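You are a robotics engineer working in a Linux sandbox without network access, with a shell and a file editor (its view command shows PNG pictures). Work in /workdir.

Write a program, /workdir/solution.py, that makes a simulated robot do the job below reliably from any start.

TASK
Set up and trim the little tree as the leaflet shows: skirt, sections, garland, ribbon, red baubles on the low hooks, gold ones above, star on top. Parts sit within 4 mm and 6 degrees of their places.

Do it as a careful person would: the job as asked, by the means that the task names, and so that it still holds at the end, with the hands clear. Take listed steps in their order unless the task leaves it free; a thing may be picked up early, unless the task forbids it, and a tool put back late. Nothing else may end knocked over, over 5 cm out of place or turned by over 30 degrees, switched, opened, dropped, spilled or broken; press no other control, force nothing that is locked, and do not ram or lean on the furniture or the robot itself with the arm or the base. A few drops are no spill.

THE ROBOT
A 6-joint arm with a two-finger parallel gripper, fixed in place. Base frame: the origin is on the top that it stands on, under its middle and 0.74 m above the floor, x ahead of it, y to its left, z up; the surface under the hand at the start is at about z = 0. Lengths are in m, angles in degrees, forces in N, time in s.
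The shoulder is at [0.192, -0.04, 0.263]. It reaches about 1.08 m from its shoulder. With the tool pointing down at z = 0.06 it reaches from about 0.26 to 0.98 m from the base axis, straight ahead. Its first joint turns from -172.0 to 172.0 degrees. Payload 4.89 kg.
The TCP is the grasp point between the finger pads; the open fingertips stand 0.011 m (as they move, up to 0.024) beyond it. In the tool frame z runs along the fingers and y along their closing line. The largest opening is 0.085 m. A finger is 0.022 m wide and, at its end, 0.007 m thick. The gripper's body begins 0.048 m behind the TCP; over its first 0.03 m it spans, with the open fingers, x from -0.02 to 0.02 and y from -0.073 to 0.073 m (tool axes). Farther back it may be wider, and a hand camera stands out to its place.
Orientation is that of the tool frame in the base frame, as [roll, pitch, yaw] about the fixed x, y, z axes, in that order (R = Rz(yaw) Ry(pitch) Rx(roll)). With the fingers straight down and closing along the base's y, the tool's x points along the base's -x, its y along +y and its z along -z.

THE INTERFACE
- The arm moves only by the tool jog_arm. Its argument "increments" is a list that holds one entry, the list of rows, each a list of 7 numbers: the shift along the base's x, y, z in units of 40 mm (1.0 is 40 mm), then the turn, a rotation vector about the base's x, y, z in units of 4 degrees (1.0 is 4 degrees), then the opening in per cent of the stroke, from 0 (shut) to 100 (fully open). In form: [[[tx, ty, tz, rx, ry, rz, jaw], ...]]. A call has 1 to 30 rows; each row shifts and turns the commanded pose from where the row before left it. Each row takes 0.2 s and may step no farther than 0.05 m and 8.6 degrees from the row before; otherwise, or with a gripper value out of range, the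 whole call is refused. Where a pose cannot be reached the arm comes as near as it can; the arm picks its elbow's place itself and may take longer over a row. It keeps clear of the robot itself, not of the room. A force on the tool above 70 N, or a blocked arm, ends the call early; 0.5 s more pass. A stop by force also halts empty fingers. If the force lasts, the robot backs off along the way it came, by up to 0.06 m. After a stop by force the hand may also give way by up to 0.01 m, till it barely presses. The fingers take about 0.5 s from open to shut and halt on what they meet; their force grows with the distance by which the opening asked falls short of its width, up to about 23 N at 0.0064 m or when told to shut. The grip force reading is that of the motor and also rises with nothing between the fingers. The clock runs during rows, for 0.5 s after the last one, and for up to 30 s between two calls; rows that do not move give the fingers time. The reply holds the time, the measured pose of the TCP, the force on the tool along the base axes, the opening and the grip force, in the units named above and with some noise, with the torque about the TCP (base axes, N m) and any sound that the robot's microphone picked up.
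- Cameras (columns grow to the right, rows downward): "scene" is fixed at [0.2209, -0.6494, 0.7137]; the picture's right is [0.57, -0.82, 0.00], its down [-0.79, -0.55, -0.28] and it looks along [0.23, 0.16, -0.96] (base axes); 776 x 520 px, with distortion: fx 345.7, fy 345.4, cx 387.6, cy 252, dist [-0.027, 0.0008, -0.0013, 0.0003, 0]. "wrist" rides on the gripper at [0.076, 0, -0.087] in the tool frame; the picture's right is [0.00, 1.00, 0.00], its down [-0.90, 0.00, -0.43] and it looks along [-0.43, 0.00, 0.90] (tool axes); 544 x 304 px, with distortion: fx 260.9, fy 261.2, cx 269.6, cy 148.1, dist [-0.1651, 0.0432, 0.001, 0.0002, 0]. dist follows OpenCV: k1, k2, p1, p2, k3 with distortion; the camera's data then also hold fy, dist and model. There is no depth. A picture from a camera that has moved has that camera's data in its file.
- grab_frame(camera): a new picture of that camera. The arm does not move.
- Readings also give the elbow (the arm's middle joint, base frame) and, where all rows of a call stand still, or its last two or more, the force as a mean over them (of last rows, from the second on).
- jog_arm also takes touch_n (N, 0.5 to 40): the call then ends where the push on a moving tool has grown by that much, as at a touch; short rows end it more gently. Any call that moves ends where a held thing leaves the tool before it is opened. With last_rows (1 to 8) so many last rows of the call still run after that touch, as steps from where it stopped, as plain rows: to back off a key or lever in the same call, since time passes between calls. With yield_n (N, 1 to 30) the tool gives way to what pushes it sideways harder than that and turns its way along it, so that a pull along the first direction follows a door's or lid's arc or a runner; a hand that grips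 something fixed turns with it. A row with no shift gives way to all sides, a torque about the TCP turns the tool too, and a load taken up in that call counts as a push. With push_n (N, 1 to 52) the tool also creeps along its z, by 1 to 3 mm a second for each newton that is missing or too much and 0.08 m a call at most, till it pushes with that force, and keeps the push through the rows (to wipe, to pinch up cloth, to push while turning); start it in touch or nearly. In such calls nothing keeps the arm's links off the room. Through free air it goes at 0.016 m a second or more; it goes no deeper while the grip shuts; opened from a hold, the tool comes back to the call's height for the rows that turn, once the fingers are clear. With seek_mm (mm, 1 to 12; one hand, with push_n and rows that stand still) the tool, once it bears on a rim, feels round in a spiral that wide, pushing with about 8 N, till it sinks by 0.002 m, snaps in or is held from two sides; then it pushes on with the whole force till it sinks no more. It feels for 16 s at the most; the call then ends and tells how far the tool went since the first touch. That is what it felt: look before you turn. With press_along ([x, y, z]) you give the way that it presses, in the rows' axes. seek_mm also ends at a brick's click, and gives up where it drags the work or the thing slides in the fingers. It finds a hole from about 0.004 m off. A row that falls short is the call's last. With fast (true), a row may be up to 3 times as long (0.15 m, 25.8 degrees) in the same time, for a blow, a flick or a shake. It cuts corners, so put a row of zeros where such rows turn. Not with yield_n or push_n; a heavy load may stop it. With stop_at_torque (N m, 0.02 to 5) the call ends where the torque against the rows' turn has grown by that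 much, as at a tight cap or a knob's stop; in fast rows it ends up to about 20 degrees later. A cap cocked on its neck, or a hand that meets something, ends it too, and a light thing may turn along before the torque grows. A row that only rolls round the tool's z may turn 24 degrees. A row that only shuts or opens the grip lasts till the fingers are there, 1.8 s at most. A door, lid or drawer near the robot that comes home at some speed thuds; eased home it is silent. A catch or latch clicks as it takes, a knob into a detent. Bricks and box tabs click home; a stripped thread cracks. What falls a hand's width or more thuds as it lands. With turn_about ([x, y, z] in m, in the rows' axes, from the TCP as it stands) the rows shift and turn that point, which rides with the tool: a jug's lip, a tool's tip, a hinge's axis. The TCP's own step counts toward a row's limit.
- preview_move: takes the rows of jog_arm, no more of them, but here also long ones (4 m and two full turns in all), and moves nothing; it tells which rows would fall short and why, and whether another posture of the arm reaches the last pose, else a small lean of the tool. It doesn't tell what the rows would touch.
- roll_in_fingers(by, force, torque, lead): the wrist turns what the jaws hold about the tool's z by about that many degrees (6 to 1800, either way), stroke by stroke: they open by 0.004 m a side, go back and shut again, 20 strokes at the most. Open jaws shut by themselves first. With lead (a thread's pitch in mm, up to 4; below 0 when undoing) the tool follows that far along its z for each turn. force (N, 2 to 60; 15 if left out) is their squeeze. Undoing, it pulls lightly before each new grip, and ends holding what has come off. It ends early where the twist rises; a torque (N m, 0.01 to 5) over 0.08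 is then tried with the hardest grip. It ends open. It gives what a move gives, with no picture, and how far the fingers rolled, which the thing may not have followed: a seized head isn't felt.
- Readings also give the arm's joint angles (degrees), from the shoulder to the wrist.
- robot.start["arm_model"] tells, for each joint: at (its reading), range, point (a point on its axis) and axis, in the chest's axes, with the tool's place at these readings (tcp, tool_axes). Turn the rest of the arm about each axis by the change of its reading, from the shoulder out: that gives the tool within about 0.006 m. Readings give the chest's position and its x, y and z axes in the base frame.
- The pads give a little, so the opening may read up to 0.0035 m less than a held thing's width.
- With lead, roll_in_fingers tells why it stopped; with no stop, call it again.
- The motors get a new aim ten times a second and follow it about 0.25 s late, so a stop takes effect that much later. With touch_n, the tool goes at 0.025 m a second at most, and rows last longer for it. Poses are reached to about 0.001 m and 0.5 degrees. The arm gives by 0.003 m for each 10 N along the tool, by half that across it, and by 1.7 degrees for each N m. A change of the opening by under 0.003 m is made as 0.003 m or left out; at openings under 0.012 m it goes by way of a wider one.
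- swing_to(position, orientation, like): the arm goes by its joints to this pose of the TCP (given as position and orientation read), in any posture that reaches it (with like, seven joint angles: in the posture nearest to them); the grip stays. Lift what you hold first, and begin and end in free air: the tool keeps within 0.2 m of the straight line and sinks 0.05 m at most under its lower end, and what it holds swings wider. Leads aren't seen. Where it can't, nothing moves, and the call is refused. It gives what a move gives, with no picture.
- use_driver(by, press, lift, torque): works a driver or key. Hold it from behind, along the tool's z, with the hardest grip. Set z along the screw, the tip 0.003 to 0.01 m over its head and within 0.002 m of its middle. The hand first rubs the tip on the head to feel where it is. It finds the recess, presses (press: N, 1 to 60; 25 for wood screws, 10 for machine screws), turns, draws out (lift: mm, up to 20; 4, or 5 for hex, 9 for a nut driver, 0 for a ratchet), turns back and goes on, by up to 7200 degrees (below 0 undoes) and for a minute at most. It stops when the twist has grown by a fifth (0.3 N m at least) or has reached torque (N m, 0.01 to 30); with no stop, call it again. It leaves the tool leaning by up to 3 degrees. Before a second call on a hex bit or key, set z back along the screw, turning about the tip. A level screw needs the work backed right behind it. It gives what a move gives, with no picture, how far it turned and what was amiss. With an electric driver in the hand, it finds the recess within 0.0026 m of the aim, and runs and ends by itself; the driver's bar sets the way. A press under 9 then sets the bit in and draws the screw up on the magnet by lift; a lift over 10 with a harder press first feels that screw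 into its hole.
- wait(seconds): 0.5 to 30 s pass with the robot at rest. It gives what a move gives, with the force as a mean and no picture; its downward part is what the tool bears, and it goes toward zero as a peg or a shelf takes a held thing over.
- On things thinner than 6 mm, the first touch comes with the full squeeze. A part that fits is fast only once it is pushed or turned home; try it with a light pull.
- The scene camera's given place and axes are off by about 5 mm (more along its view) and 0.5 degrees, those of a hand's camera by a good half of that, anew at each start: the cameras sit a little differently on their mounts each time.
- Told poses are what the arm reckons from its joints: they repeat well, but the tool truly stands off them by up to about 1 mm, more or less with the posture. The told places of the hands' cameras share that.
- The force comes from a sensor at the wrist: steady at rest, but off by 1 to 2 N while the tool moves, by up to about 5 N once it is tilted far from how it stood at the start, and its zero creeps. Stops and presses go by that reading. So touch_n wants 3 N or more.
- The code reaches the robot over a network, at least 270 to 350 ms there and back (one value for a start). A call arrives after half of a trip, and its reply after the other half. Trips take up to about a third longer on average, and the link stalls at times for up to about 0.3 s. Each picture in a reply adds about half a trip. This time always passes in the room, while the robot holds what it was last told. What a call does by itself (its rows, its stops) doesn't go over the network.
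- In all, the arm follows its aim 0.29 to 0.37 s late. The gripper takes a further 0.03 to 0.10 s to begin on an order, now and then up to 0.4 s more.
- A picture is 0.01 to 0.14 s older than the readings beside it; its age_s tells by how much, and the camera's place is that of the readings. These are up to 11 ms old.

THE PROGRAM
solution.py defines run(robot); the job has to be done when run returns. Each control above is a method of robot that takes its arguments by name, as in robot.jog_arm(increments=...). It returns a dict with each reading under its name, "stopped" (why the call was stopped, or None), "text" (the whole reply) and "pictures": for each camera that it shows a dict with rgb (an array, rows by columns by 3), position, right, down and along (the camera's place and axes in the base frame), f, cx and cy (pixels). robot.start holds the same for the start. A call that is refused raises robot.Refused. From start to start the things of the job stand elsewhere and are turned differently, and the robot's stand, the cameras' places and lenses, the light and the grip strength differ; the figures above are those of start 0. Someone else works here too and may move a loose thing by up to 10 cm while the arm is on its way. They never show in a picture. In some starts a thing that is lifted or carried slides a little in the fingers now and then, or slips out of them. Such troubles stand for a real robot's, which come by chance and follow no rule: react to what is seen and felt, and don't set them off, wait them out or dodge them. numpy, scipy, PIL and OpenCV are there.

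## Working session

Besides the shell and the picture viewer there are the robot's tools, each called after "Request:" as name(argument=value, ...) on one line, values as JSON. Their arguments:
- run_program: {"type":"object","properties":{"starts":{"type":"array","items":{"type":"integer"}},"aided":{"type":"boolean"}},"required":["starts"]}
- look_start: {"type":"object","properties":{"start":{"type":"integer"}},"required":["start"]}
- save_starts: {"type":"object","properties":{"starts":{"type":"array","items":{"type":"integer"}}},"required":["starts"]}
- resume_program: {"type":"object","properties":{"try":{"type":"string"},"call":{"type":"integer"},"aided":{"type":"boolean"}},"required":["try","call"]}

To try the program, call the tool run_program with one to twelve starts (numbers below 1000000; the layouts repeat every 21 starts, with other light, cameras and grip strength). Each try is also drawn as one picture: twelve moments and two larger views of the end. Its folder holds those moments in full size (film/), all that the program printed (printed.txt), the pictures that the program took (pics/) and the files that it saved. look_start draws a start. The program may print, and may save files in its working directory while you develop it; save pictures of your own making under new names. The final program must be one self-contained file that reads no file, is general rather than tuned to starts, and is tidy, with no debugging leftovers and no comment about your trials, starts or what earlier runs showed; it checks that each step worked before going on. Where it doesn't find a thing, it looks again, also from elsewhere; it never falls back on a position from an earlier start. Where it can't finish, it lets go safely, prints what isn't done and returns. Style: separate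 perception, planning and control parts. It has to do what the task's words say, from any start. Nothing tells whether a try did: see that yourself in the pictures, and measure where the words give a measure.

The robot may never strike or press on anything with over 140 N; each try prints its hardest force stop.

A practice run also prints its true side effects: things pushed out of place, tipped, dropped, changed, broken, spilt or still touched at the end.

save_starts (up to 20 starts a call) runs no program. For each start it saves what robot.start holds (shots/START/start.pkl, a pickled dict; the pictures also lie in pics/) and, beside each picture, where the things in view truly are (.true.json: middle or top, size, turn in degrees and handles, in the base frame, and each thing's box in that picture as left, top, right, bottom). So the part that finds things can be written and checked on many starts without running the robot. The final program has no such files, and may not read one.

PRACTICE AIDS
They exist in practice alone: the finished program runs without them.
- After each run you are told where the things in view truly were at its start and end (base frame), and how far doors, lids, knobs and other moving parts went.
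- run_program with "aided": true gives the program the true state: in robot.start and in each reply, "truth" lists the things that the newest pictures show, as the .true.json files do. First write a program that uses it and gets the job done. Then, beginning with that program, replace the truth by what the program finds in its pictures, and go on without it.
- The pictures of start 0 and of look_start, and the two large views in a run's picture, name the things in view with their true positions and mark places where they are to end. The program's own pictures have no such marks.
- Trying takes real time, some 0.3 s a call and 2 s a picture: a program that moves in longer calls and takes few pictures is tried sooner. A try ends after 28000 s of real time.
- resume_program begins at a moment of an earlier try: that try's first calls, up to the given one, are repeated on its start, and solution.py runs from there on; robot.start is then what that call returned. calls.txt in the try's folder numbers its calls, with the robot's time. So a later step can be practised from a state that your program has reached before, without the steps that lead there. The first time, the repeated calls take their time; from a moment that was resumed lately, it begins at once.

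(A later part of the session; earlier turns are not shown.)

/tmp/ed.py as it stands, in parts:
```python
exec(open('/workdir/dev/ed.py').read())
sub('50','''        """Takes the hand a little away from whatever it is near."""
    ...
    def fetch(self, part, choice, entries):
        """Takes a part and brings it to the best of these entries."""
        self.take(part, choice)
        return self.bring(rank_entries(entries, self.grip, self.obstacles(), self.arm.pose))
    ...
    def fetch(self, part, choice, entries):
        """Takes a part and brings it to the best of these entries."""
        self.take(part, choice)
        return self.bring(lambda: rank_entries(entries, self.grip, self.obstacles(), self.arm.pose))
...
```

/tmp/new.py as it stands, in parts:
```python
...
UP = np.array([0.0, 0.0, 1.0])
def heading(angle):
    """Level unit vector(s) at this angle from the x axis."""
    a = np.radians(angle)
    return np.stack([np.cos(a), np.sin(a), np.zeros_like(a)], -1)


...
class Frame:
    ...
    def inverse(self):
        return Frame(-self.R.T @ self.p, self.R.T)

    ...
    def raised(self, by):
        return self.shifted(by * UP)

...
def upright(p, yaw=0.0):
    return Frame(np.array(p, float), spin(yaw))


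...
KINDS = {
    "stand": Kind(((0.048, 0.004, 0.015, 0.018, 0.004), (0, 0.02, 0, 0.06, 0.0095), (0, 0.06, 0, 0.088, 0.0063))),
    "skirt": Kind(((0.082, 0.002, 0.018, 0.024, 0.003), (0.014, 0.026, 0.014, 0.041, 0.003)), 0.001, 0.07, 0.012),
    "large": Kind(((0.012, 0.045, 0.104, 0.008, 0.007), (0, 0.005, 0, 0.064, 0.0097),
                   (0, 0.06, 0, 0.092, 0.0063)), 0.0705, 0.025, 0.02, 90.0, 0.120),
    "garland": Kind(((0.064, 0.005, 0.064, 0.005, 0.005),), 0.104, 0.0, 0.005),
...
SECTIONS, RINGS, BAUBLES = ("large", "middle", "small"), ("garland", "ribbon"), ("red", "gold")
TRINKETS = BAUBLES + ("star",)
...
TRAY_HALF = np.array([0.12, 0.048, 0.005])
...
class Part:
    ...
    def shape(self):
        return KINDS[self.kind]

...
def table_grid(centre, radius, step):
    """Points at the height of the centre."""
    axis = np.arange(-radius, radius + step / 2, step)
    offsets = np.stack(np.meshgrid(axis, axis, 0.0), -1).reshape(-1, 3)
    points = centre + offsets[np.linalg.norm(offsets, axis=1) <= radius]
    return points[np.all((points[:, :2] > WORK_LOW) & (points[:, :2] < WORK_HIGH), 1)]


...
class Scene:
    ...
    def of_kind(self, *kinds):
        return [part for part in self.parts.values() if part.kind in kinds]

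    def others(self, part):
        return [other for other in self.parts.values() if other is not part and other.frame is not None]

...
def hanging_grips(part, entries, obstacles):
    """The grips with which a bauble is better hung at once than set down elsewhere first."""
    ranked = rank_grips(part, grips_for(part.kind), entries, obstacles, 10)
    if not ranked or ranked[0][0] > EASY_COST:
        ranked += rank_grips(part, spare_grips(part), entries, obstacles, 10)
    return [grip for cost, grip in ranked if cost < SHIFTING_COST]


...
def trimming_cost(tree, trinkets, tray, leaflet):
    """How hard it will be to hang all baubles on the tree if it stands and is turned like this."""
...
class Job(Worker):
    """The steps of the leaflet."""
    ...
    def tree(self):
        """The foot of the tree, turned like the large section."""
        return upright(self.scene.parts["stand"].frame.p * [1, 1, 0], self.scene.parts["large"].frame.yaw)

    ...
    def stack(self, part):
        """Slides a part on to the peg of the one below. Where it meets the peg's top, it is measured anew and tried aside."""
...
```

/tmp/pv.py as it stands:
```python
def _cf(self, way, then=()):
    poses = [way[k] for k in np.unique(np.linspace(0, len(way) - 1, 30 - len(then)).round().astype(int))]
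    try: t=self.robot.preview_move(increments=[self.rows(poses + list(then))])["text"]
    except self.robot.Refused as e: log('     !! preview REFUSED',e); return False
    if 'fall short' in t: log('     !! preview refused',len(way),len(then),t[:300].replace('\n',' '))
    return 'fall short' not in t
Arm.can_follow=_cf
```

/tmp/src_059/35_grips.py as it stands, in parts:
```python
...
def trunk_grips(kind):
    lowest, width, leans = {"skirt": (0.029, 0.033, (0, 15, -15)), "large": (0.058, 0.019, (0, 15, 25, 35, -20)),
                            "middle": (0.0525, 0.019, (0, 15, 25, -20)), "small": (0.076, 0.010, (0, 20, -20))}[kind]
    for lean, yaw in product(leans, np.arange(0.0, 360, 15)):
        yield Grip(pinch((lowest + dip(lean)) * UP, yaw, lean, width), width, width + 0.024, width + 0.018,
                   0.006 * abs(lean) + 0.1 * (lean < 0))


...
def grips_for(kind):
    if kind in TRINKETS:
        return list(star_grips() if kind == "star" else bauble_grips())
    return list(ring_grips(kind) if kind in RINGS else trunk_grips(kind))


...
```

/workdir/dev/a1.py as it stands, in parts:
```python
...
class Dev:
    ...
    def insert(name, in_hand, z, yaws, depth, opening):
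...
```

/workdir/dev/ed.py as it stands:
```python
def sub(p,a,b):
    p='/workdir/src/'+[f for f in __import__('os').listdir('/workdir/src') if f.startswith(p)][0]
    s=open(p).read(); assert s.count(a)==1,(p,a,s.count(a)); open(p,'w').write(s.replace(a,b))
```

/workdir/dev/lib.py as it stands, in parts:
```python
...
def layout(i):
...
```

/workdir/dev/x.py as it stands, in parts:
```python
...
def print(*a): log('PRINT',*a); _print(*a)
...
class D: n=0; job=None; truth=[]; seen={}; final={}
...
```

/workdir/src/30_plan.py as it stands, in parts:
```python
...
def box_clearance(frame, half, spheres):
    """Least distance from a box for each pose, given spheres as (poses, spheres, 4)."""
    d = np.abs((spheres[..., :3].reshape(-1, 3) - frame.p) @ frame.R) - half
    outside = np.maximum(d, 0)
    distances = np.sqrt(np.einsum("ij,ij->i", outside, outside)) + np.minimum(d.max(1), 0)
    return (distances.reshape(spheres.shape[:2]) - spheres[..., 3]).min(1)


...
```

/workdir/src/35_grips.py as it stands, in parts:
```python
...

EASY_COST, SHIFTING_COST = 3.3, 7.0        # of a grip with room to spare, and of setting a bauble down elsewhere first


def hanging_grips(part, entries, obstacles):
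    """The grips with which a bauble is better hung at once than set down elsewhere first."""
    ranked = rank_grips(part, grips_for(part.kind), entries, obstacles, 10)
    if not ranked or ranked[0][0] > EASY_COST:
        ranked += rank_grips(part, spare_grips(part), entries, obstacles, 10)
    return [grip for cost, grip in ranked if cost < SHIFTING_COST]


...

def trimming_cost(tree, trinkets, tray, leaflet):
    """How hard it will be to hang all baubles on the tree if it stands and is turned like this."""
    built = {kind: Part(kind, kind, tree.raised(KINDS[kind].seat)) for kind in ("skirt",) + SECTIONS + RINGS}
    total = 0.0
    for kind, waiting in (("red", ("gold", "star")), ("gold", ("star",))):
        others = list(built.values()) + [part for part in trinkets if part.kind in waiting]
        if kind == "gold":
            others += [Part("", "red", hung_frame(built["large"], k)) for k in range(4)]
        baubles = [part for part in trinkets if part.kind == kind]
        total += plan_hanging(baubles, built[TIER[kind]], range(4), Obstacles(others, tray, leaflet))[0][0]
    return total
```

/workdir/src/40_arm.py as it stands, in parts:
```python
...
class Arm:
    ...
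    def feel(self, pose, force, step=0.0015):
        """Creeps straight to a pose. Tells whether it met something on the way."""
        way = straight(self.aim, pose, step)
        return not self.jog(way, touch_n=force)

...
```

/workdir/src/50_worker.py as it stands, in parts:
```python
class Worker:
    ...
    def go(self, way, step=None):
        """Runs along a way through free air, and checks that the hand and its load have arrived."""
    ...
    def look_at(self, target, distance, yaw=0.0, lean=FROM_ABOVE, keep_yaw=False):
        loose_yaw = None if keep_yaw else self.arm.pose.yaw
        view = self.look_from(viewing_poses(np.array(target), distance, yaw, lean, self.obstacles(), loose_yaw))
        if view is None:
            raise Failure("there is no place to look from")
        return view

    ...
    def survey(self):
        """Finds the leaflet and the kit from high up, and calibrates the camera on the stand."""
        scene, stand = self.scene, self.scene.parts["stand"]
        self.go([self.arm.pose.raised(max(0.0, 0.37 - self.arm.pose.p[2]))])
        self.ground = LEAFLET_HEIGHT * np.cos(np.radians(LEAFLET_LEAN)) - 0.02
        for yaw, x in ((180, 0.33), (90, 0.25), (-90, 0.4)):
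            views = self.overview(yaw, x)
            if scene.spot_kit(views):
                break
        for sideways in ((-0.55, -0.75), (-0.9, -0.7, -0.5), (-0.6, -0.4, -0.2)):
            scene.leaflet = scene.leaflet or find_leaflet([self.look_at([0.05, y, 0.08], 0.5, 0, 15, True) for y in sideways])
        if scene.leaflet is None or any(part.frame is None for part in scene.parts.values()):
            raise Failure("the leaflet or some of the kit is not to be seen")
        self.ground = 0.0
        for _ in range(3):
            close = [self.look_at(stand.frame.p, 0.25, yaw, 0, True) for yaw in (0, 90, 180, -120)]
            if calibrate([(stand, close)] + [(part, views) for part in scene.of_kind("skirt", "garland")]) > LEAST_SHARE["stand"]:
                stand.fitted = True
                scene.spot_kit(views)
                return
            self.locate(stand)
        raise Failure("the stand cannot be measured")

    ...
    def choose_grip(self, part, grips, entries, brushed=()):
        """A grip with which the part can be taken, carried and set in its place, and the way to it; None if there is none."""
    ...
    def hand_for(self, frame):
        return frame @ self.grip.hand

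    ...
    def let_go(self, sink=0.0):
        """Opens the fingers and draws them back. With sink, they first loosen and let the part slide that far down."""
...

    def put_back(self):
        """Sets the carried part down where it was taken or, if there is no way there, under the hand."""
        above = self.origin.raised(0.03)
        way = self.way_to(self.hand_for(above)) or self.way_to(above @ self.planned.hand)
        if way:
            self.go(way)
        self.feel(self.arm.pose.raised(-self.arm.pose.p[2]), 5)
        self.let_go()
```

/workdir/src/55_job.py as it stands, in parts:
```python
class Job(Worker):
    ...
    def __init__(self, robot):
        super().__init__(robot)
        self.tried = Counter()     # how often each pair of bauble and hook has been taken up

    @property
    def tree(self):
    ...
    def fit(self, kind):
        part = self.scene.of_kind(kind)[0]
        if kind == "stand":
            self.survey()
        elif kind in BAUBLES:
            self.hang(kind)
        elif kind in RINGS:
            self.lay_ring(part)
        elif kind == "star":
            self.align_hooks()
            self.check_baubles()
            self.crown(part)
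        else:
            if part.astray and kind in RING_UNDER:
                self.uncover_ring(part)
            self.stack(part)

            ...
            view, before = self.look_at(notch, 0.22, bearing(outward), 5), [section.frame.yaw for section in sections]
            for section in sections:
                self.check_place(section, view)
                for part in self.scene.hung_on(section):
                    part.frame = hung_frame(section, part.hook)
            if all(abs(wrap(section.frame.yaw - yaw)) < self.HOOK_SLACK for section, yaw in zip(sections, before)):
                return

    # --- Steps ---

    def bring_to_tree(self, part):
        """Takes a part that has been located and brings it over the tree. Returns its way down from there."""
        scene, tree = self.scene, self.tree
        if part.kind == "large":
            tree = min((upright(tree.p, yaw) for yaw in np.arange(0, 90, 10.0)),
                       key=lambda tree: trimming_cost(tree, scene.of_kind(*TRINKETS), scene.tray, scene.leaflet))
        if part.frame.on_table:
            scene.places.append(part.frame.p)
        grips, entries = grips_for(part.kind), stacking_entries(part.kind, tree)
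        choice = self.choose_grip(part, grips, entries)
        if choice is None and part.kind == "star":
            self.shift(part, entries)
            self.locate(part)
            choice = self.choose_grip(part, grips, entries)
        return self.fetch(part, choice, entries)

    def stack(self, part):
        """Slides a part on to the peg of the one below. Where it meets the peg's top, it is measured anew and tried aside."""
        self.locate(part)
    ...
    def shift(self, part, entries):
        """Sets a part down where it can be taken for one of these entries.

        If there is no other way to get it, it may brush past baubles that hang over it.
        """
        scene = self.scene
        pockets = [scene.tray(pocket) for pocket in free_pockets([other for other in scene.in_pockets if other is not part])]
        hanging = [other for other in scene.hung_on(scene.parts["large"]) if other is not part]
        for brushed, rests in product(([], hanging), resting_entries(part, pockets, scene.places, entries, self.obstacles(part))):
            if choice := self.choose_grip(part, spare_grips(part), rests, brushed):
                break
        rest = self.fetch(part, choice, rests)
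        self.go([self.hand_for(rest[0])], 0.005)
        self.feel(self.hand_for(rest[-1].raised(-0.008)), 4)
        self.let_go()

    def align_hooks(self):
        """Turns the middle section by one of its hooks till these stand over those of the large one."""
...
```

```bash
cd /workdir && cat > /tmp/lay.py <<'EOF'
exec(open('/workdir/dev/pl.py').read())
import re
LEAF={}
for f in glob.glob('/workdir/runs/05[0156]_*/log.txt'):
    st=int(f.split('start')[1].split('/')[0])
    l=[x for x in open(f) if x.startswith('leaflet (')]
    if l: v=[float(x) for x in re.findall(r'-?\d+\.\d*(?:e-?\d+)?',l[0])]; LEAF[st%21]=upright(v[:3],v[3])
def gaps(p,P,tray):
    d=np.abs(tray.inverse()(p))[:2]-TRAY_HALF[:2]
    g={'tray':np.linalg.norm(np.maximum(d,0))}
    for k,q in P.items():
        if k in('stand','skirt'): continue
        kk='bauble' if q.kind in BAUBLES else k
        g[kk]=min(g.get(kk,9),np.linalg.norm((q.frame.p-p)[:2])-q.shape.radius)
    return g
def best_cost(p,P,tray,leaf):
    T=[q for q in P.values() if q.kind in TRINKETS]
    return min(trimming_cost(upright(p,y),T,tray,leaf) for y in np.arange(0,90,10.))
EOF
cat > /tmp/t35.py <<'EOF'
exec(open('/tmp/lay.py').read())
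for i in range(21):
    P,tray=layout(i); p=P['stand'].frame.p*[1,1,0]; t=time.time()
    g=gaps(p,P,tray)
    print(i,p[:2].round(3),{k:round(v*1000) for k,v in g.items() if v<0.2},'cost %.1f'%best_cost(p,P,tray,LEAF[i]),'%.0fs'%(time.time()-t),flush=True)
EOF
python3 /tmp/t35.py
```

```text
0 [ 0.369 -0.496] {'tray': 100, 'garland': 147, 'middle': 139, 'bauble': 123} cost 21.0 14s
1 [ 0.313 -0.498] {'tray': 146, 'garland': 112, 'middle': 174, 'bauble': 167} cost 21.5 13s
2 [ 0.313 -0.489] {'tray': 107, 'garland': 137, 'middle': 130, 'bauble': 131} cost 26.0 13s
3 [ 0.28 -0.55] {'tray': 145, 'garland': 113, 'middle': 191, 'bauble': 160} cost 22.1 14s
4 [ 0.373 -0.485] {'tray': 194, 'garland': 159, 'middle': 137} cost 22.9 13s
5 [ 0.333 -0.499] {'tray': 112, 'garland': 138, 'middle': 153, 'bauble': 131} cost 22.5 15s
6 [ 0.376 -0.493] {'tray': 161, 'garland': 166, 'middle': 135, 'bauble': 175} cost 25.4 13s
7 [ 0.361 -0.493] {'garland': 153, 'middle': 133} cost 22.1 12s
8 [ 0.303 -0.505] {'tray': 175, 'garland': 116, 'middle': 162, 'bauble': 190} cost 24.6 12s
9 [ 0.292 -0.491] {'tray': 119, 'garland': 116, 'middle': 160, 'bauble': 141} cost 25.1 12s
10 [ 0.292 -0.516] {'tray': 137, 'garland': 93, 'middle': 161, 'bauble': 155} cost 22.1 13s
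11 [ 0.367 -0.515] {'tray': 104, 'garland': 147, 'middle': 145, 'bauble': 126} cost 21.8 14s
12 [ 0.313 -0.509] {'garland': 107, 'middle': 117} cost 23.0 12s
13 [ 0.281 -0.496] {'tray': 135, 'garland': 123, 'middle': 169, 'bauble': 158} cost 24.6 12s
14 [ 0.287 -0.516] {'tray': 87, 'garland': 93, 'middle': 183, 'bauble': 105} cost 33.5 15s
15 [ 0.375 -0.48 ] {'tray': 178, 'garland': 164, 'middle': 123, 'bauble': 197} cost 22.6 13s
16 [ 0.352 -0.475] {'tray': 119, 'garland': 149, 'middle': 118, 'bauble': 139} cost 21.9 15s
17 [ 0.375 -0.513] {'tray': 109, 'garland': 94, 'middle': 113, 'bauble': 132} cost 21.0 14s
18 [ 0.337 -0.492] {'tray': 134, 'garland': 141, 'middle': 134, 'bauble': 157} cost 23.0 13s
19 [ 0.312 -0.466] {'tray': 93, 'garland': 150, 'middle': 138, 'bauble': 116} cost 30.5 13sTraceback (most recent call last):
  File "/tmp/t35.py", line 3, in <module>
    P,tray=layout(i); p=P['stand'].frame.p*[1,1,0]; t=time.time()
           ~~~~~~^^^
  File "<string>", line 20, in layout
FileNotFoundError: [Errno 2] No such file or directory: '/workdir/shots/20/pics/000_scene.true.json'
```

```bash
cd /workdir && cat > /tmp/e4.py <<'EOF'
exec(open('/workdir/dev/ed.py').read())
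sub('35','''def trimming_cost(tree''','''def tree_rooms(places, loose, tray):
    """How much more room than it needs the tree has on each of these places, between the tray and these loose parts."""
    skirt = KINDS["skirt"].radius
    rooms = [box_clearance(tray, TRAY_HALF, np.insert(places, 3, skirt, 1)[:, None])]
    for part in loose:
        needed = KINDS["stand"].radius if part.kind == "skirt" else skirt if part.kind in RINGS else skirt + 0.015
        rooms.append(np.linalg.norm((places - part.frame.p)[:, :2], axis=1) - part.shape.radius - needed)
    return np.minimum.reduce(rooms)


def roomier_place(stand, home, loose, tray):
    """Where, near its home, to set a stand that has too little room for the tree; None if it is to stay."""
    places = np.vstack([stand.frame.p, table_grid(home, STAND_LEEWAY, 0.004)]) * [1, 1, 0]
    rooms = tree_rooms(places, loose, tray)
    return places[rooms.argmax()] if rooms[0] < min(0.0, rooms.max() - 0.008) else None


def trimming_cost(tree''')
sub('35','''def hanging_grips(''','''def hanging_grips(''')
sub('35','''EASY_COST, SHIFTING_COST''' + ''' = 3.3''','''STAND_LEEWAY = 0.044       # how far the stand may be moved to make room for the tree
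EASY_COST, SHIFTING_COST = 3.3''')
EOF
python3 /tmp/e4.py; cat > /tmp/t36.py <<'EOF'
exec(open('/tmp/lay.py').read())
rng=np.random.default_rng(int(sys.argv[1])); n=c=0
for it in range(400):
    i=rng.integers(20); P,tray=layout(i); p0=P['stand'].frame.p*[1,1,0]
    p=p0+rng.uniform(0.03,0.1)*heading(rng.uniform(0,360))
    g=gaps(p,P,tray); g['skirt']=np.linalg.norm((P['skirt'].frame.p-p)[:2])-0.085
    if min(g.values())<0.058: continue
    n+=1; P['stand'].frame=upright(p); loose=[q for k,q in P.items() if k!='stand']
    r0=tree_rooms(p[None],loose,tray)[0]; q=roomier_place(P['stand'],p,loose,tray); c+=q is not None
    f=p if q is None else q
    if n<=70: print(i,p[:2].round(3),'room %.0f'%(1000*r0),'' if q is None else ('-> %s room %.0f off home %.0f'%(q[:2].round(3),1000*tree_rooms(q[None],loose,tray)[0],1000*np.linalg.norm(q-p0))),{k:round(v*1000) for k,v in gaps(f,P,tray).items() if v<0.115},'cost %.1f'%min(trimming_cost(upright(f,y),[q for q in P.values() if q.kind in TRINKETS],tray,LEAF[i]) for y in np.arange(0,90,15.)),flush=True)
print(n,c)
EOF
export OMP_NUM_THREADS=1 OPENBLAS_NUM_THREADS=1; python3 /tmp/t36.py 1 > /tmp/o1.txt 2>&1 & python3 /tmp/t36.py 2 > /tmp/o2.txt 2>&1; wait; tail -qn1 /tmp/o1.txt /tmp/o2.txt; cat /tmp/o1.txt /tmp/o2.txt | grep cost | awk '{print $NF, $0}' | sort -rn | cut -d' ' -f2- | head -40
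```

```text
Still running in the background as job /tmp/bash_jobs.1000/e17ce27253b0 (pid 17043).
```

```bash
cat /tmp/bash_jobs.1000/e17ce27253b0/stdout | cut -c1-170; echo; grep -h -e '->' /tmp/o1.txt /tmp/o2.txt | cut -c1-170
```

```text
276 121
279 126
8 [ 0.219 -0.471] room 1  {'tray': 86, 'bauble': 104} cost 142.3
14 [ 0.223 -0.496] room -16 -> [ 0.183 -0.512] room 2 off home 105 {'tray': 87, 'garland': 90, 'bauble': 104} cost 130.5
10 [ 0.198 -0.54 ] room -12 -> [ 0.182 -0.5  ] room 31 off home 111 {} cost 128.5
10 [ 0.218 -0.543] room -21 -> [ 0.202 -0.503] room 22 off home 91 {'garland': 107} cost 127.8
1 [ 0.23  -0.513] room -8 -> [ 0.214 -0.473] room 32 off home 102 {} cost 127.2
1 [ 0.223 -0.482] room 23  {'garland': 108} cost 126.8
14 [ 0.256 -0.515] room -0  {'tray': 87, 'garland': 85, 'bauble': 101} cost 81.8
14 [ 0.237 -0.512] room -0  {'tray': 85, 'garland': 85, 'bauble': 101} cost 81.8
1 [ 0.259 -0.479] room 28  {'garland': 113} cost 76.1
13 [ 0.296 -0.422] room 3  {'tray': 95, 'middle': 103, 'bauble': 112} cost 48.1
6 [ 0.31  -0.465] room 4  {'tray': 92, 'bauble': 104} cost 45.8
12 [ 0.254 -0.478] room 19  {'garland': 111} cost 43.7
4 [ 0.325 -0.429] room 6  {'middle': 106} cost 41.9
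6 [ 0.341 -0.416] room -28 -> [ 0.325 -0.456] room 15 off home 63 {'tray': 106} cost 41.2
19 [ 0.304 -0.385] room -28 -> [ 0.32  -0.425] room -6 off home 42 {'tray': 79, 'middle': 100, 'bauble': 99} cost 40.3
13 [ 0.312 -0.416] room -13 -> [ 0.296 -0.456] room 28 off home 43 {'tray': 114} cost 35.2
2 [ 0.308 -0.417] room -33 -> [ 0.312 -0.457] room 1 off home 32 {'tray': 87, 'middle': 101, 'bauble': 109} cost 35.0
8 [ 0.31  -0.467] room 23  {} cost 34.0
6 [ 0.339 -0.476] room 28  {} cost 33.8
1 [ 0.29  -0.447] room 7  {'tray': 92, 'bauble': 111} cost 33.5
13 [ 0.279 -0.466] room 24  {'tray': 109} cost 33.4
1 [ 0.297 -0.442] room 3  {'tray': 88, 'bauble': 109} cost 33.1
13 [ 0.24  -0.484] room 22  {'tray': 107} cost 32.7
15 [ 0.325 -0.453] room 13  {'middle': 113} cost 32.6
19 [ 0.278 -0.492] room 11  {'tray': 96, 'garland': 112} cost 32.5
19 [ 0.315 -0.402] room -15 -> [ 0.331 -0.442] room 7 off home 31 {'tray': 95, 'middle': 107} cost 32.0
19 [ 0.277 -0.499] room 17  {'tray': 102, 'garland': 105} cost 31.2
15 [ 0.297 -0.48 ] room 28  {'tray': 113, 'garland': 114} cost 31.2
9 [ 0.301 -0.458] room 12  {'tray': 97} cost 30.7
9 [ 0.237 -0.528] room -19 -> [ 0.261 -0.492] room 21 off home 31 {'tray': 109, 'garland': 106} cost 30.1
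4 [ 0.356 -0.428] room -11 -> [ 0.34  -0.468] room 32 off home 37 {} cost 29.2
19 [ 0.331 -0.411] room -19 -> [ 0.331 -0.455] room 17 off home 22 {'tray': 102} cost 29.1
19 [ 0.283 -0.501] room 21  {'tray': 106, 'garland': 106} cost 29.1
19 [ 0.286 -0.445] room -25 -> [ 0.31  -0.481] room 17 off home 15 {'tray': 102} cost 28.8
13 [ 0.322 -0.467] room 22  {} cost 28.2
15 [ 0.333 -0.442] room -1 -> [ 0.321 -0.482] room 40 off home 54 {} cost 27.9
2 [ 0.258 -0.481] room -13 -> [ 0.29  -0.509] room 23 off home 31 {'tray': 110, 'garland': 108} cost 27.3
8 [ 0.276 -0.532] room -5 -> [ 0.3   -0.496] room 38 off home 10 {} cost 27.2
6 [ 0.306 -0.548] room -8 -> [ 0.33  -0.512] room 35 off home 50 {} cost 26.2
3 [ 0.263 -0.48 ] room -12 -> [ 0.279 -0.52 ] room 30 off home 30 {} cost 25.5

9 [ 0.352 -0.415] room -33 -> [ 0.336 -0.455] room 10 off home 56 {'middle': 110} cost 24.1
2 [ 0.281 -0.466] room -16 -> [ 0.305 -0.502] room 27 off home 16 {'tray': 112} cost 25.0
9 [ 0.289 -0.447] room -4 -> [ 0.313 -0.483] room 39 off home 22 {} cost 23.4
1 [ 0.302 -0.431] room -6 -> [ 0.318 -0.471] room 37 off home 27 {} cost 23.4
8 [ 0.276 -0.532] room -5 -> [ 0.3   -0.496] room 38 off home 10 {} cost 27.2
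10 [ 0.309 -0.553] room -21 -> [ 0.333 -0.517] room 22 off home 41 {'garland': 107} cost 21.2
1 [ 0.344 -0.419] room -11 -> [ 0.332 -0.459] room 30 off home 44 {} cost 23.4
13 [ 0.312 -0.416] room -13 -> [ 0.296 -0.456] room 28 off home 43 {'tray': 114} cost 35.2
12 [ 0.294 -0.533] room -9 -> [ 0.33  -0.521] room 23 off home 21 {'garland': 108} cost 22.5
3 [ 0.23  -0.582] room -16 -> [ 0.246 -0.542] room 26 off home 35 {'garland': 111} cost 22.7
1 [ 0.318 -0.545] room -10 -> [ 0.342 -0.509] room 33 off home 31 {} cost 21.0
0 [ 0.335 -0.47 ] room -26 -> [ 0.375 -0.486] room 17 off home 12 {'tray': 102} cost 21.2
8 [ 0.294 -0.561] room -20 -> [ 0.318 -0.525] room 23 off home 25 {'garland': 108} cost 23.3
10 [ 0.332 -0.561] room -15 -> [ 0.356 -0.525] room 28 off home 65 {'garland': 113} cost 21.0
13 [ 0.308 -0.565] room -14 -> [ 0.332 -0.529] room 29 off home 61 {'garland': 114} cost 21.2
5 [ 0.356 -0.435] room -14 -> [ 0.364 -0.475] room 20 off home 39 {'tray': 106} cost 21.3
2 [ 0.311 -0.454] room -1 -> [ 0.323 -0.494] room 32 off home 11 {} cost 23.5
5 [ 0.306 -0.578] room -24 -> [ 0.338 -0.55 ] room 18 off home 51 {'garland': 103} cost 21.0
7 [ 0.341 -0.447] room -2 -> [ 0.317 -0.483] room 41 off home 45 {} cost 24.0
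11 [ 0.382 -0.453] room -19 -> [ 0.382 -0.497] room 23 off home 24 {'tray': 112} cost 22.2
15 [ 0.415 -0.426] room -35 -> [ 0.415 -0.47 ] room 9 off home 41 {'middle': 109} cost 21.4
14 [ 0.312 -0.555] room -12 -> [ 0.344 -0.527] room 30 off home 58 {'tray': 115, 'garland': 115} cost 21.0
13 [ 0.246 -0.539] room -11 -> [ 0.262 -0.499] room 31 off home 19 {} cost 24.3
15 [ 0.333 -0.442] room -1 -> [ 0.321 -0.482] room 40 off home 54 {} cost 27.9
10 [ 0.307 -0.457] room -1 -> [ 0.315 -0.497] room 33 off home 30 {} cost 22.6
6 [ 0.306 -0.548] room -8 -> [ 0.33  -0.512] room 35 off home 50 {} cost 26.2
16 [ 0.434 -0.461] room -10 -> [ 0.458 -0.497] room 29 off home 108 {} cost 21.0
2 [ 0.258 -0.481] room -13 -> [ 0.29  -0.509] room 23 off home 31 {'tray': 110, 'garland': 108} cost 27.3
3 [ 0.263 -0.48 ] room -12 -> [ 0.279 -0.52 ] room 30 off home 30 {} cost 25.5
10 [ 0.198 -0.54 ] room -12 -> [ 0.182 -0.5  ] room 31 off home 111 {} cost 128.5
1 [ 0.23  -0.513] room -8 -> [ 0.214 -0.473] room 32 off home 102 {} cost 127.2
16 [ 0.365 -0.445] room -15 -> [ 0.349 -0.485] room 28 off home 11 {} cost 21.0
14 [ 0.32  -0.479] room -23 -> [ 0.344 -0.515] room 20 off home 57 {'tray': 105} cost 22.1
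14 [ 0.302 -0.486] room -24 -> [ 0.326 -0.522] room 18 off home 40 {'tray': 103, 'garland': 107} cost 22.6
14 [ 0.223 -0.496] room -16 -> [ 0.183 -0.512] room 2 off home 105 {'tray': 87, 'garland': 90, 'bauble': 104} cost 130.5
2 [ 0.308 -0.417] room -33 -> [ 0.312 -0.457] room 1 off home 32 {'tray': 87, 'middle': 101, 'bauble': 109} cost 35.0
16 [ 0.393 -0.46 ] room -8 -> [ 0.369 -0.496] room 33 off home 27 {} cost 21.0
12 [ 0.335 -0.456] room -41 -> [ 0.319 -0.496] room 2 off home 14 {'middle': 102} cost 23.2
6 [ 0.341 -0.416] room -28 -> [ 0.325 -0.456] room 15 off home 63 {'tray': 106} cost 41.2
18 [ 0.315 -0.551] room -1 -> [ 0.327 -0.511] room 35 off home 21 {} cost 22.8
9 [ 0.237 -0.528] room -19 -> [ 0.261 -0.492] room 21 off home 31 {'tray': 109, 'garland': 106} cost 30.1
9 [ 0.327 -0.555] room -4 -> [ 0.343 -0.515] room 36 off home 56 {} cost 22.0
10 [ 0.342 -0.553] room -4 -> [ 0.362 -0.517] room 36 off home 70 {} cost 21.0
13 [ 0.288 -0.567] room -26 -> [ 0.312 -0.531] room 17 off home 47 {'garland': 102} cost 21.1
19 [ 0.331 -0.411] room -19 -> [ 0.331 -0.455] room 17 off home 22 {'tray': 102} cost 29.1
17 [ 0.34  -0.502] room -17 -> [ 0.38  -0.514] room 12 off home 5 {'tray': 113, 'garland': 98, 'middle': 112} cost 21.0
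10 [ 0.218 -0.543] room -21 -> [ 0.202 -0.503] room 22 off home 91 {'garland': 107} cost 127.8
10 [ 0.266 -0.46 ] room -5 -> [ 0.294 -0.492] room 29 off home 24 {'tray': 114} cost 25.1
19 [ 0.286 -0.445] room -25 -> [ 0.31  -0.481] room 17 off home 15 {'tray': 102} cost 28.8
7 [ 0.371 -0.454] room -7 -> [ 0.355 -0.494] room 36 off home 6 {} cost 22.4
11 [ 0.283 -0.54 ] room -17 -> [ 0.323 -0.548] room 6 off home 55 {'tray': 91, 'garland': 92, 'bauble': 114} cost 23.1
11 [ 0.35  -0.449] room -12 -> [ 0.37  -0.485] room 14 off home 31 {'tray': 99, 'middle': 115} cost 23.3
6 [ 0.403 -0.455] room -6 -> [ 0.387 -0.495] room 35 off home 11 {} cost 24.9
4 [ 0.356 -0.428] room -11 -> [ 0.34  -0.468] room 32 off home 37 {} cost 29.2
4 [ 0.443 -0.426] room -30 -> [ 0.443 -0.47 ] room 14 off home 72 {'middle': 114} cost 21.0
14 [ 0.327 -0.498] room -3 -> [ 0.367 -0.514] room 32 off home 80 {} cost 21.3
16 [ 0.449 -0.466] room -3 -> [ 0.477 -0.498] room 34 off home 127 {} cost 21.0
3 [ 0.27  -0.581] room -4 -> [ 0.286 -0.541] room 39 off home 10 {} cost 21.4
17 [ 0.395 -0.462] room -42 -> [ 0.395 -0.506] room 2 off home 21 {'garland': 115, 'middle': 102} cost 21.1
19 [ 0.304 -0.385] room -28 -> [ 0.32  -0.425] room -6 off home 42 {'tray': 79, 'middle': 100, 'bauble': 99} cost 40.3
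19 [ 0.315 -0.402] room -15 -> [ 0.331 -0.442] room 7 off home 31 {'tray': 95, 'middle': 107} cost 32.0
6 [ 0.416 -0.431] room -29 -> [ 0.416 -0.475] room 15 off home 43 {'middle': 115} cost 23.9
18 [ 0.363 -0.452] room -9 -> [ 0.363 -0.496] room 35 off home 26 {} cost 21.7
```

```bash
cd /workdir && cat > /tmp/e5.py <<'EOF'
exec(open('/workdir/dev/ed.py').read())
p='/workdir/src/35_grips.py'; s=open(p).read()
a=s.index('def tree_rooms('); b=s.index('def trimming_cost(tree')
s=s[:a]+s[b:]
s=s.replace('STAND_LEEWAY = 0.044       # how far the stand may be moved to make room for the tree\n','')
s+='''

def best_tree(place, trinkets, tray, leaflet, step=10.0):
    """The cost of trimming a tree on this place if it is turned the best way, and its frame then."""
    trees = [upright(place, yaw) for yaw in np.arange(0, 90, step)]
    return min(((trimming_cost(tree, trinkets, tray, leaflet), tree) for tree in trees), key=lambda item: item[0])


def tree_rooms(places, loose, tray):
    """How much more room than it needs the tree has on each of these places, between the tray and these loose parts."""
    skirt = KINDS["skirt"].radius
    rooms = [box_clearance(tray, TRAY_HALF, np.insert(places, 3, skirt, 1)[:, None])]
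    for part in loose:
        needed = skirt if part.kind in RINGS else skirt + 0.015
        rooms.append(np.linalg.norm((places - part.frame.p)[:, :2], axis=1) - part.shape.radius - needed)
    return np.minimum.reduce(rooms)


STAND_LEEWAY = 0.044       # how far the stand may be moved to make room for the tree
FAIR_SITE_COST = 40.0      # of a place on which the tree can be set up and trimmed without much ado


def better_site(home, scene):
    """Where, near its home, to set a stand round which the tree has too little room; None if it is to stay."""
    stand, skirt = scene.parts["stand"], scene.parts["skirt"]
    loose, trinkets = [part for part in scene.others(stand) if part is not skirt], scene.of_kind(*TRINKETS)

    def cost(place):
        room = tree_rooms(place[None], loose, scene.tray)[0]
        crowding = 200 * max(0.02 - room, 0) + (room < 0) * (FAIR_SITE_COST - 4000 * room)
        return crowding + best_tree(place, trinkets, scene.tray, scene.leaflet, 15.0)[0]

    present = cost(stand.frame.p * [1, 1, 0])
    if present < FAIR_SITE_COST:
        return None
    places = home * [1, 1, 0] + np.vstack([share * STAND_LEEWAY * heading(np.arange(0, 360, 20)) for share in (0.6, 1.0)])
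    places = places[np.linalg.norm(places - skirt.frame.p, axis=1) > skirt.shape.radius + stand.shape.radius + 0.008]
    costs = [(cost(place), place) for place in places[np.argsort(-tree_rooms(places, loose, scene.tray))[:14]]]
    least, place = min(costs, key=lambda item: item[0], default=(np.inf, None))
    return place if least < present - 8 else None
'''
open(p,'w').write(s)
sub('35','''    lowest, width, leans = {"skirt": (0.029, 0.033, (0, 15, -15)), "large": (0.058, 0.019, (0, 15, 25, 35, -20)),
                            "middle": (0.0525, 0.019, (0, 15, 25, -20)), "small": (0.076, 0.010, (0, 20, -20))}[kind]
''','''    lowest, width, leans = {"stand": (0.038, 0.019, (0, 15, -15)), "skirt": (0.029, 0.033, (0, 15, -15)),
                            "large": (0.058, 0.019, (0, 15, 25, 35, -20)), "middle": (0.0525, 0.019, (0, 15, 25, -20)),
                            "small": (0.076, 0.010, (0, 20, -20))}[kind]
''')
sub('55','''            tree = min((upright(tree.p, yaw) for yaw in np.arange(0, 90, 10.0)),
                       key=lambda tree: trimming_cost(tree, scene.of_kind(*TRINKETS), scene.tray, scene.leaflet))
''','''            _, tree = best_tree(tree.p, scene.of_kind(*TRINKETS), scene.tray, scene.leaflet)
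''')
sub('55','''        self.tried = Counter()     # how often each pair of bauble and hook has been taken up
''','''        self.tried = Counter()     # how often each pair of bauble and hook has been taken up
        self.home = None           # where the stand stood before it had to be moved
''')
sub('55','''            self.survey()
        elif kind in BAUBLES:''','''            self.survey()
        elif kind == "skirt":
            if not self.make_room():
                self.stack(part)
        elif kind in BAUBLES:''')
sub('55','''    # --- Steps ---

''','''    # --- Steps ---

    def make_room(self):
        """Moves the stand a little if the tree would be crowded on it; it is then to be measured anew. Tells whether it did."""
        stand = self.scene.parts["stand"]
        home = self.home or stand.frame
        place = better_site(home.p, self.scene)
        if place is not None:
            self.home, rests = home, [[upright(place + z * UP, stand.frame.yaw) for z in (0.02, 0.002)]]
            self.set_down(stand, self.choose_grip(stand, grips_for("stand"), rests), rests)
        return place is not None

''')
sub('55','''                break
        rest = self.fetch(part, choice, rests)
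        self.go([self.hand_for(rest[0])], 0.005)
        self.feel(self.hand_for(rest[-1].raised(-0.008)), 4)
        self.let_go()
''','''                break
        self.set_down(part, choice, rests)
''')
sub('50','''    def put_back(self):''','''    def set_down(self, part, choice, rests):
        """Takes a part and sets it down on the best of these ways."""
        rest = self.fetch(part, choice, rests)
        self.go([self.hand_for(rest[0])], 0.005)
        self.feel(self.hand_for(rest[-1].raised(-0.008)), 4)
        self.let_go()

    def put_back(self):''')
EOF
python3 /tmp/e5.py && dev/mk.sh dev/x.py /tmp/pv.py && cat > /tmp/far.py <<'EOF'

def better_site(home, scene):
    if D.__dict__.get('moved'): return None
    D.moved=True; return home*[1,1,0]+[0.06,0.04,0]
def _nk(self):
    return None if self.scene.parts['large'].fitted else _nk0(self)
_nk0=Job.next_kind; Job.next_kind=_nk
EOF
dev/mk.sh dev/x.py /tmp/pv.py /tmp/far.py
```

```text
(no output)
```

Request:
run_program(starts=[3], aided=true)

```text
start 3: the program ran to its end; ended at 297 s after 125 calls; force stops 0; side effects: none; picture: runs/060_start3/film.png
truly, at the start (base frame, m): little tree stand middle [0.28, -0.55, 0.047], turned 74.0 degrees; mini red bauble middle [0.259, -0.377, 0.034], turned 105.0 degrees; mini red bauble middle [0.247, -0.332, 0.034], turned 105.0 degrees; large tree section middle [0.307, -0.967, 0.047], turned 100.0 degrees; mini red bauble middle [0.235, -0.288, 0.034], turned 105.0 degrees; mini red bauble middle [0.224, -0.243, 0.034], turned 105.0 degrees; small tree section middle [0.465, -0.083, 0.05], turned 108.0 degrees; mini gold bauble middle [0.214, -0.388, 0.034], turned 105.0 degrees; mini gold bauble middle [0.203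, -0.344, 0.034], turned 105.0 degrees; wired bead garland middle [0.209, -0.718, 0.005], turned 92.0 degrees; mini gold bauble middle [0.191, -0.299, 0.034], turned 105.0 degrees; mini gold bauble middle [0.179, -0.255, 0.034], turned 105.0 degrees; middle tree section middle [0.433, -0.319, 0.044], turned 91.0 degrees; wired ribbon hoop middle [0.296, -0.083, 0.009], turned 82.0 degrees; star topper middle [0.189, -0.201, 0.049], turned 105.0 degrees; little tree skirt middle [0.435, -0.725, 0.022], turned 90.0 degrees
truly, at the end (base frame, m): little tree stand middle [0.342, -0.51, 0.047], turned 73.0 degrees; mini red bauble middle [0.259, -0.377, 0.034], turned 105.0 degrees; mini red bauble middle [0.247, -0.332, 0.034], turned 105.0 degrees; large tree section middle [0.342, -0.51, 0.117], turned 89.0 degrees; small tree section middle [0.465, -0.083, 0.05], turned 108.0 degrees; mini gold bauble middle [0.214, -0.388, 0.034], turned 105.0 degrees; mini gold bauble middle [0.203, -0.344, 0.034], turned 105.0 degrees; wired bead garland middle [0.209, -0.718, 0.005], turned 92.0 degrees; middle tree section middle [0.433, -0.319, 0.044], turned 91.0 degrees; wired ribbon hoop middle [0.296, -0.083, 0.009], turned 82.0 degrees; star topper middle [0.189, -0.201, 0.049], turned 105.0 degrees; little tree skirt middle [0.341, -0.508, 0.023], turned 99.0 degrees
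Not in place: middle section, small section, garland, ribbon, red bauble 1, red bauble 2, red bauble 3, red bauble 4, gold bauble 1, gold bauble 2, gold bauble 3, gold bauble 4, star.
```

View /workdir/runs/060_start3/film.png

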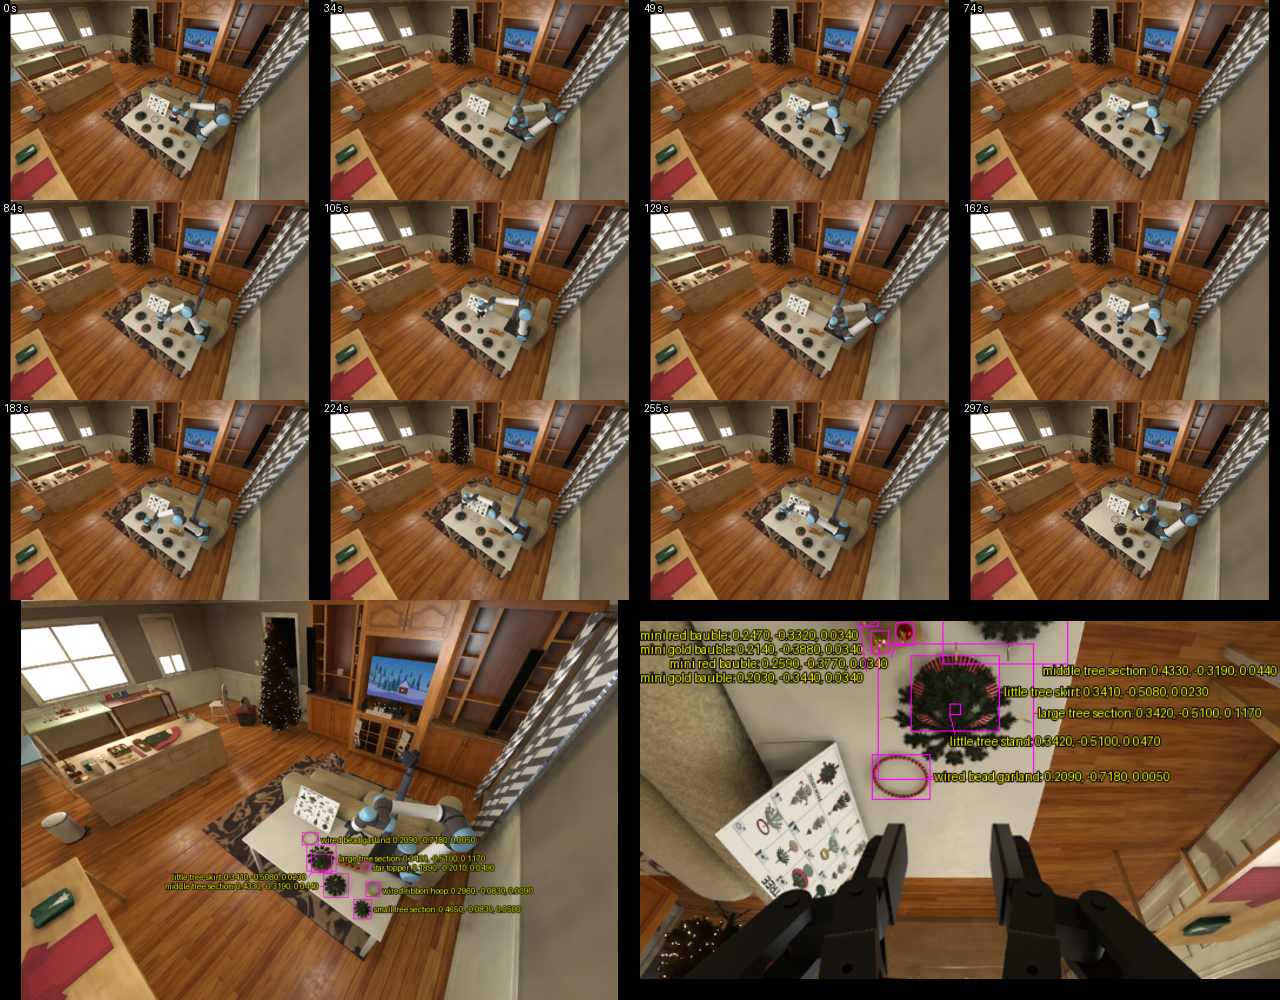

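```bash
cd /workdir && sed -n '/^mount/,/== large/p' runs/060_start3/log.txt | grep -v "fix \(large\|middle\|small\|garland\|ribbon\)" | cut -c1-190
```

```text
mount [ 0.0053  0.002  -0.0023] [-0.0607 -0.3005  0.0259] share 0.77 err 2 0 -0 y0 tilt 0/0
     fix skirt OK 0.84/257 [ 0.4366 -0.7258 -0.    ] yaw -0.0 tilt 0.0 err 2 -1 -0 y-0 tilt 0/0 
     fix tray OK 0.66/457 [ 0.2149 -0.2949 -0.    ] yaw 104.9 tilt 0.0  
== skirt t 62.9 cpu 29
   grip stand [-120.   -0.    0.] world [-120.   -0.   -0.]
  # p010_skirt_take_close_on t 76.2 hand [ 0.282 -0.549  0.106] [-120.   -0.   -0.]
     fix stand OK 0.80/57 [ 0.2815 -0.5492 -0.    ] yaw 0.0 tilt 0.0 err 2 1 -0 y0 tilt 0/0 
     jog {'touch_n': 5} t 79.1 [0.2818, -0.5495, 0.0827] left [-0.3  0.3 -0.6] F [0.0, 0.2, 0.3] gap 0.0429 None
     jog {'touch_n': 5} t 82.8 [0.282, -0.5494, 0.0627] left [-0.5  0.2 -0.6] F [-0.4, -0.3, 0.6] gap 0.0429 None
     shut to 0.0189
  # p011_skirt_take_gauge t 86.7 hand [ 0.281 -0.549  0.083] [-120.    0.    1.]
   !! MOVED p011_skirt_take_gauge little tree stand [ 0.  0. 20. -1.] 0
     fix stand OK 0.75/46 [ 0.2819 -0.5496  0.0198] yaw 0.2 tilt 1.0 err 1 0 -0 y0 tilt 1/0 change [ 0.1 -0.4 -0.9] [ 0.3 -0.4  0. ]
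  # p012_skirt_bring_gauge t 90.2 hand [ 0.342 -0.509  0.083] [-120.   -0.   -1.]
   !! MOVED p012_skirt_bring_gauge little tree stand [61. 40.  0.  0.] 1
     fix stand OK 0.74/46 [ 0.341  -0.5095  0.0198] yaw -0.3 tilt 0.5 err 0 0 -0 y0 tilt 0/1 change [-0.2 -0.4 -0.2] [-0.  0.  0.]
     jog {'touch_n': 4} t 97.1 [0.3426, -0.5089, 0.0631] left [-0.5  0.5 -5.9] F [-0.5, 0.1, -5.6] gap 0.0189 stopped in row 17: the force on the tool changed by as much as was ask
== stand t 102.0 cpu 30
  # p013_stand_survey_overview t 108.8 hand [ 0.246 -0.8    0.365] [180.  -0.  -0.]
  # p014_stand_survey_overview t 113.1 hand [ 0.31  -0.45   0.375] [-180.  -10.    0.]
  # p015_stand_survey_overview t 117.7 hand [ 0.311 -0.1    0.374] [-180.  -10.    0.]
     fix skirt OK 0.84/231 [ 0.4366 -0.7255 -0.    ] yaw -0.0 tilt 0.0 err 2 -0 -0 y-0 tilt 0/0 
     fix stand OK 0.83/180 [ 0.343  -0.5115 -0.0001] yaw 0.0 tilt 0.3 err 1 -1 -0 y0 tilt 0/0 
     fix tray OK 0.66/457 [ 0.2148 -0.2948 -0.    ] yaw 104.9 tilt 0.0  
  # p016_stand_fit_survey t 135.8 hand [ 0.35  -0.512  0.15 ] [ 0. -0. -0.]
  # p017_stand_fit_survey t 141.0 hand [ 0.343 -0.504  0.148] [90.  0.  0.]
  # p018_stand_fit_survey t 147.5 hand [ 0.335 -0.511  0.148] [180.  -0.  -0.]
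  # p019_stand_fit_survey t 151.9 hand [ 0.339 -0.518  0.149] [-120.   -0.    0.]
mount [ 0.0054  0.003  -0.0023] [ 0.166  -0.3429  0.0093] share 0.78 err 1 0 -0 y0 tilt 0/0
     fix skirt OK 0.83/231 [ 0.4356 -0.7256 -0.    ] yaw -0.0 tilt 0.0 err 1 -1 -0 y-0 tilt 0/0 
     fix tray OK 0.66/457 [ 0.214  -0.2951 -0.    ] yaw 104.9 tilt 0.0  
== skirt t 151.9 cpu 50
  # p020_skirt_locate_sight t 164.7 hand [ 0.458 -0.687  0.186] [-120.  -20.    0.]
     fix skirt OK 0.78/111 [ 0.4376 -0.7243 -0.    ] yaw -0.0 tilt 0.0 err 3 1 -0 y-0 tilt 0/0 
   grip skirt [75. 15. -0.] world [75. 15. -0.]
  # p021_skirt_take_close_on t 174.8 hand [ 0.442 -0.708  0.096] [75. 15. -0.]
     fix skirt OK 0.68/111 [ 0.4373 -0.7248 -0.    ] yaw -0.0 tilt 0.0 err 2 0 -0 y-0 tilt 0/0 
     jog {'touch_n': 5} t 177.6 [0.4395, -0.7139, 0.0736] left [ 0.7 -0.1 -0.1] F [0.9, -0.1, -0.6] gap 0.0576 None
     jog {'touch_n': 5} t 181.4 [0.4383, -0.7201, 0.0539] left [0.6 1.1 0.3] F [0.7, -0.4, -0.3] gap 0.0576 None
     shut to 0.0328
  # p022_skirt_take_gauge t 185.6 hand [ 0.438 -0.72   0.074] [75. 15.  0.]
     fix skirt OK 0.66/93 [ 0.4381 -0.7254  0.0187] yaw 0.8 tilt 0.3 err 2 -1 -1 y-0 tilt 0/0 change [ 1.4 -0.4 -1.4] [ 0.1 -0.1  0.6]
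  # p023_skirt_bring_gauge t 191.0 hand [ 0.342 -0.504  0.162] [85. 15.  0.]
     fix skirt OK 0.66/91 [ 0.3435 -0.5105  0.1058] yaw 10.0 tilt 0.2 err 3 -1 -1 y0 tilt 0/0 change [ 0.2 -0.5 -0.1] [ 0.1  0.1 -0. ]
     jog {'touch_n': 12} t 210.3 [0.3423, -0.5025, 0.0556] left [ -0.3  -0.4 -10.8] F [0.6, 0.3, 0.6] gap 0.0328 stopped in row 30: the force on the tool changed by as much as was ask
  # p024_skirt_stack_check_place t 217.9 hand [ 0.343 -0.554  0.187] [ 90. -20.   0.]
     fix skirt OK 0.70/118 [ 0.3421 -0.5078 -0.0001] yaw 10.0 tilt 0.0 err 1 0 -1 y0 tilt 0/0 
== large t 217.9 cpu 52
```

```bash
cd /workdir && cat > /tmp/e6.py <<'EOF'
exec(open('/workdir/dev/ed.py').read())
p='/workdir/src/35_grips.py'; s=open(p).read()
a=s.index('def best_tree(')
s=s[:a]+'''def best_tree(place, scene):
    """The cost of trimming a tree on this place if it is turned the best way, and its frame then."""
    trees = [upright(place, yaw) for yaw in np.arange(0, 90, 10.0)]
    costs = [trimming_cost(tree, scene.of_kind(*TRINKETS), scene.tray, scene.leaflet) for tree in trees]
    return min(costs), trees[np.argmin(costs)]


def crowding_cost(place, scene):
    """What it costs if the tray or loose parts leave a tree on this place little room, or too little."""
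    skirt = KINDS["skirt"].radius
    rooms = [box_clearance(scene.tray, TRAY_HALF, np.array([[[*place, skirt]]]))[0]]
    for part in scene.of_kind("middle", "small", *RINGS, *TRINKETS):
        needed = skirt if part.kind in RINGS else skirt + 0.015
        rooms.append(np.linalg.norm((place - part.frame.p)[:2]) - part.shape.radius - needed)
    return float(np.interp(min(rooms), (-0.05, -0.003, -0.002, 0.02), (400, 40, 4, 0)))


FAIR_SITE_COST = 42.0      # of a place on which the tree can be set up and trimmed without much ado


def better_site(scene):
    """Where to set a stand round which the tree has too little room, as near as will do; None if it is to stay."""
    stand, loose = scene.parts["stand"], scene.others(scene.parts["stand"])
    here, spots = stand.frame.p * [1, 1, 0], np.array([part.frame.p[:2] for part in loose])
    least, site = crowding_cost(here, scene) + best_tree(here, scene)[0], None
    for distance in (0.03, 0.045, 0.09):
        if least < FAIR_SITE_COST and distance != 0.045:
            break
        for place in here + distance * heading(np.arange(0, 360, 30)):
            among_kit = np.all((place[:2] > spots.min(0)) & (place[:2] < spots.max(0)))
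            free = np.all(np.linalg.norm(spots - place[:2], axis=1) > [part.shape.radius + 0.06 for part in loose])
            if among_kit and free and (cost := crowding_cost(place, scene)) < least - 20:
                cost += best_tree(place, scene)[0]
                if cost < least:
                    least, site = cost, place
    return site
'''
open(p,'w').write(s)
sub('55','best_tree(tree.p, scene.of_kind(*TRINKETS), scene.tray, scene.leaflet)','best_tree(tree.p, scene)')
sub('55','''        self.home = None           # where the stand stood before it had to be moved
''','')
sub('55','''        stand = self.scene.parts["stand"]
        home = self.home or stand.frame
        place = better_site(home.p, self.scene)
        if place is not None:
            self.home, rests = home, [[upright(place + z * UP, stand.frame.yaw) for z in (0.02, 0.002)]]
''','''        stand, place = self.scene.parts["stand"], better_site(self.scene)
        if place is not None:
            rests = [[upright(place + z * UP, stand.frame.yaw) for z in (0.02, 0.002)]]
''')
sub('50','''        for _ in range(3):
            close = [self.look_at(stand''','''        for _ in range(3):
            stand.frame = upright(stand.frame.p * [1, 1, 0])
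            close = [self.look_at(stand''')
EOF
python3 /tmp/e6.py; sed -n '/^FAIR_SITE/,$p' src/35_grips.py
```

```text
FAIR_SITE_COST = 42.0      # of a place on which the tree can be set up and trimmed without much ado


def better_site(scene):
    """Where to set a stand round which the tree has too little room, as near as will do; None if it is to stay."""
    stand, loose = scene.parts["stand"], scene.others(scene.parts["stand"])
    here, spots = stand.frame.p * [1, 1, 0], np.array([part.frame.p[:2] for part in loose])
    least, site = crowding_cost(here, scene) + best_tree(here, scene)[0], None
    for distance in (0.03, 0.045, 0.09):
        if least < FAIR_SITE_COST and distance != 0.045:
            break
        for place in here + distance * heading(np.arange(0, 360, 30)):
            among_kit = np.all((place[:2] > spots.min(0)) & (place[:2] < spots.max(0)))
            free = np.all(np.linalg.norm(spots - place[:2], axis=1) > [part.shape.radius + 0.06 for part in loose])
            if among_kit and free and (cost := crowding_cost(place, scene)) < least - 20:
                cost += best_tree(place, scene)[0]
                if cost < least:
                    least, site = cost, place
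    return site
```

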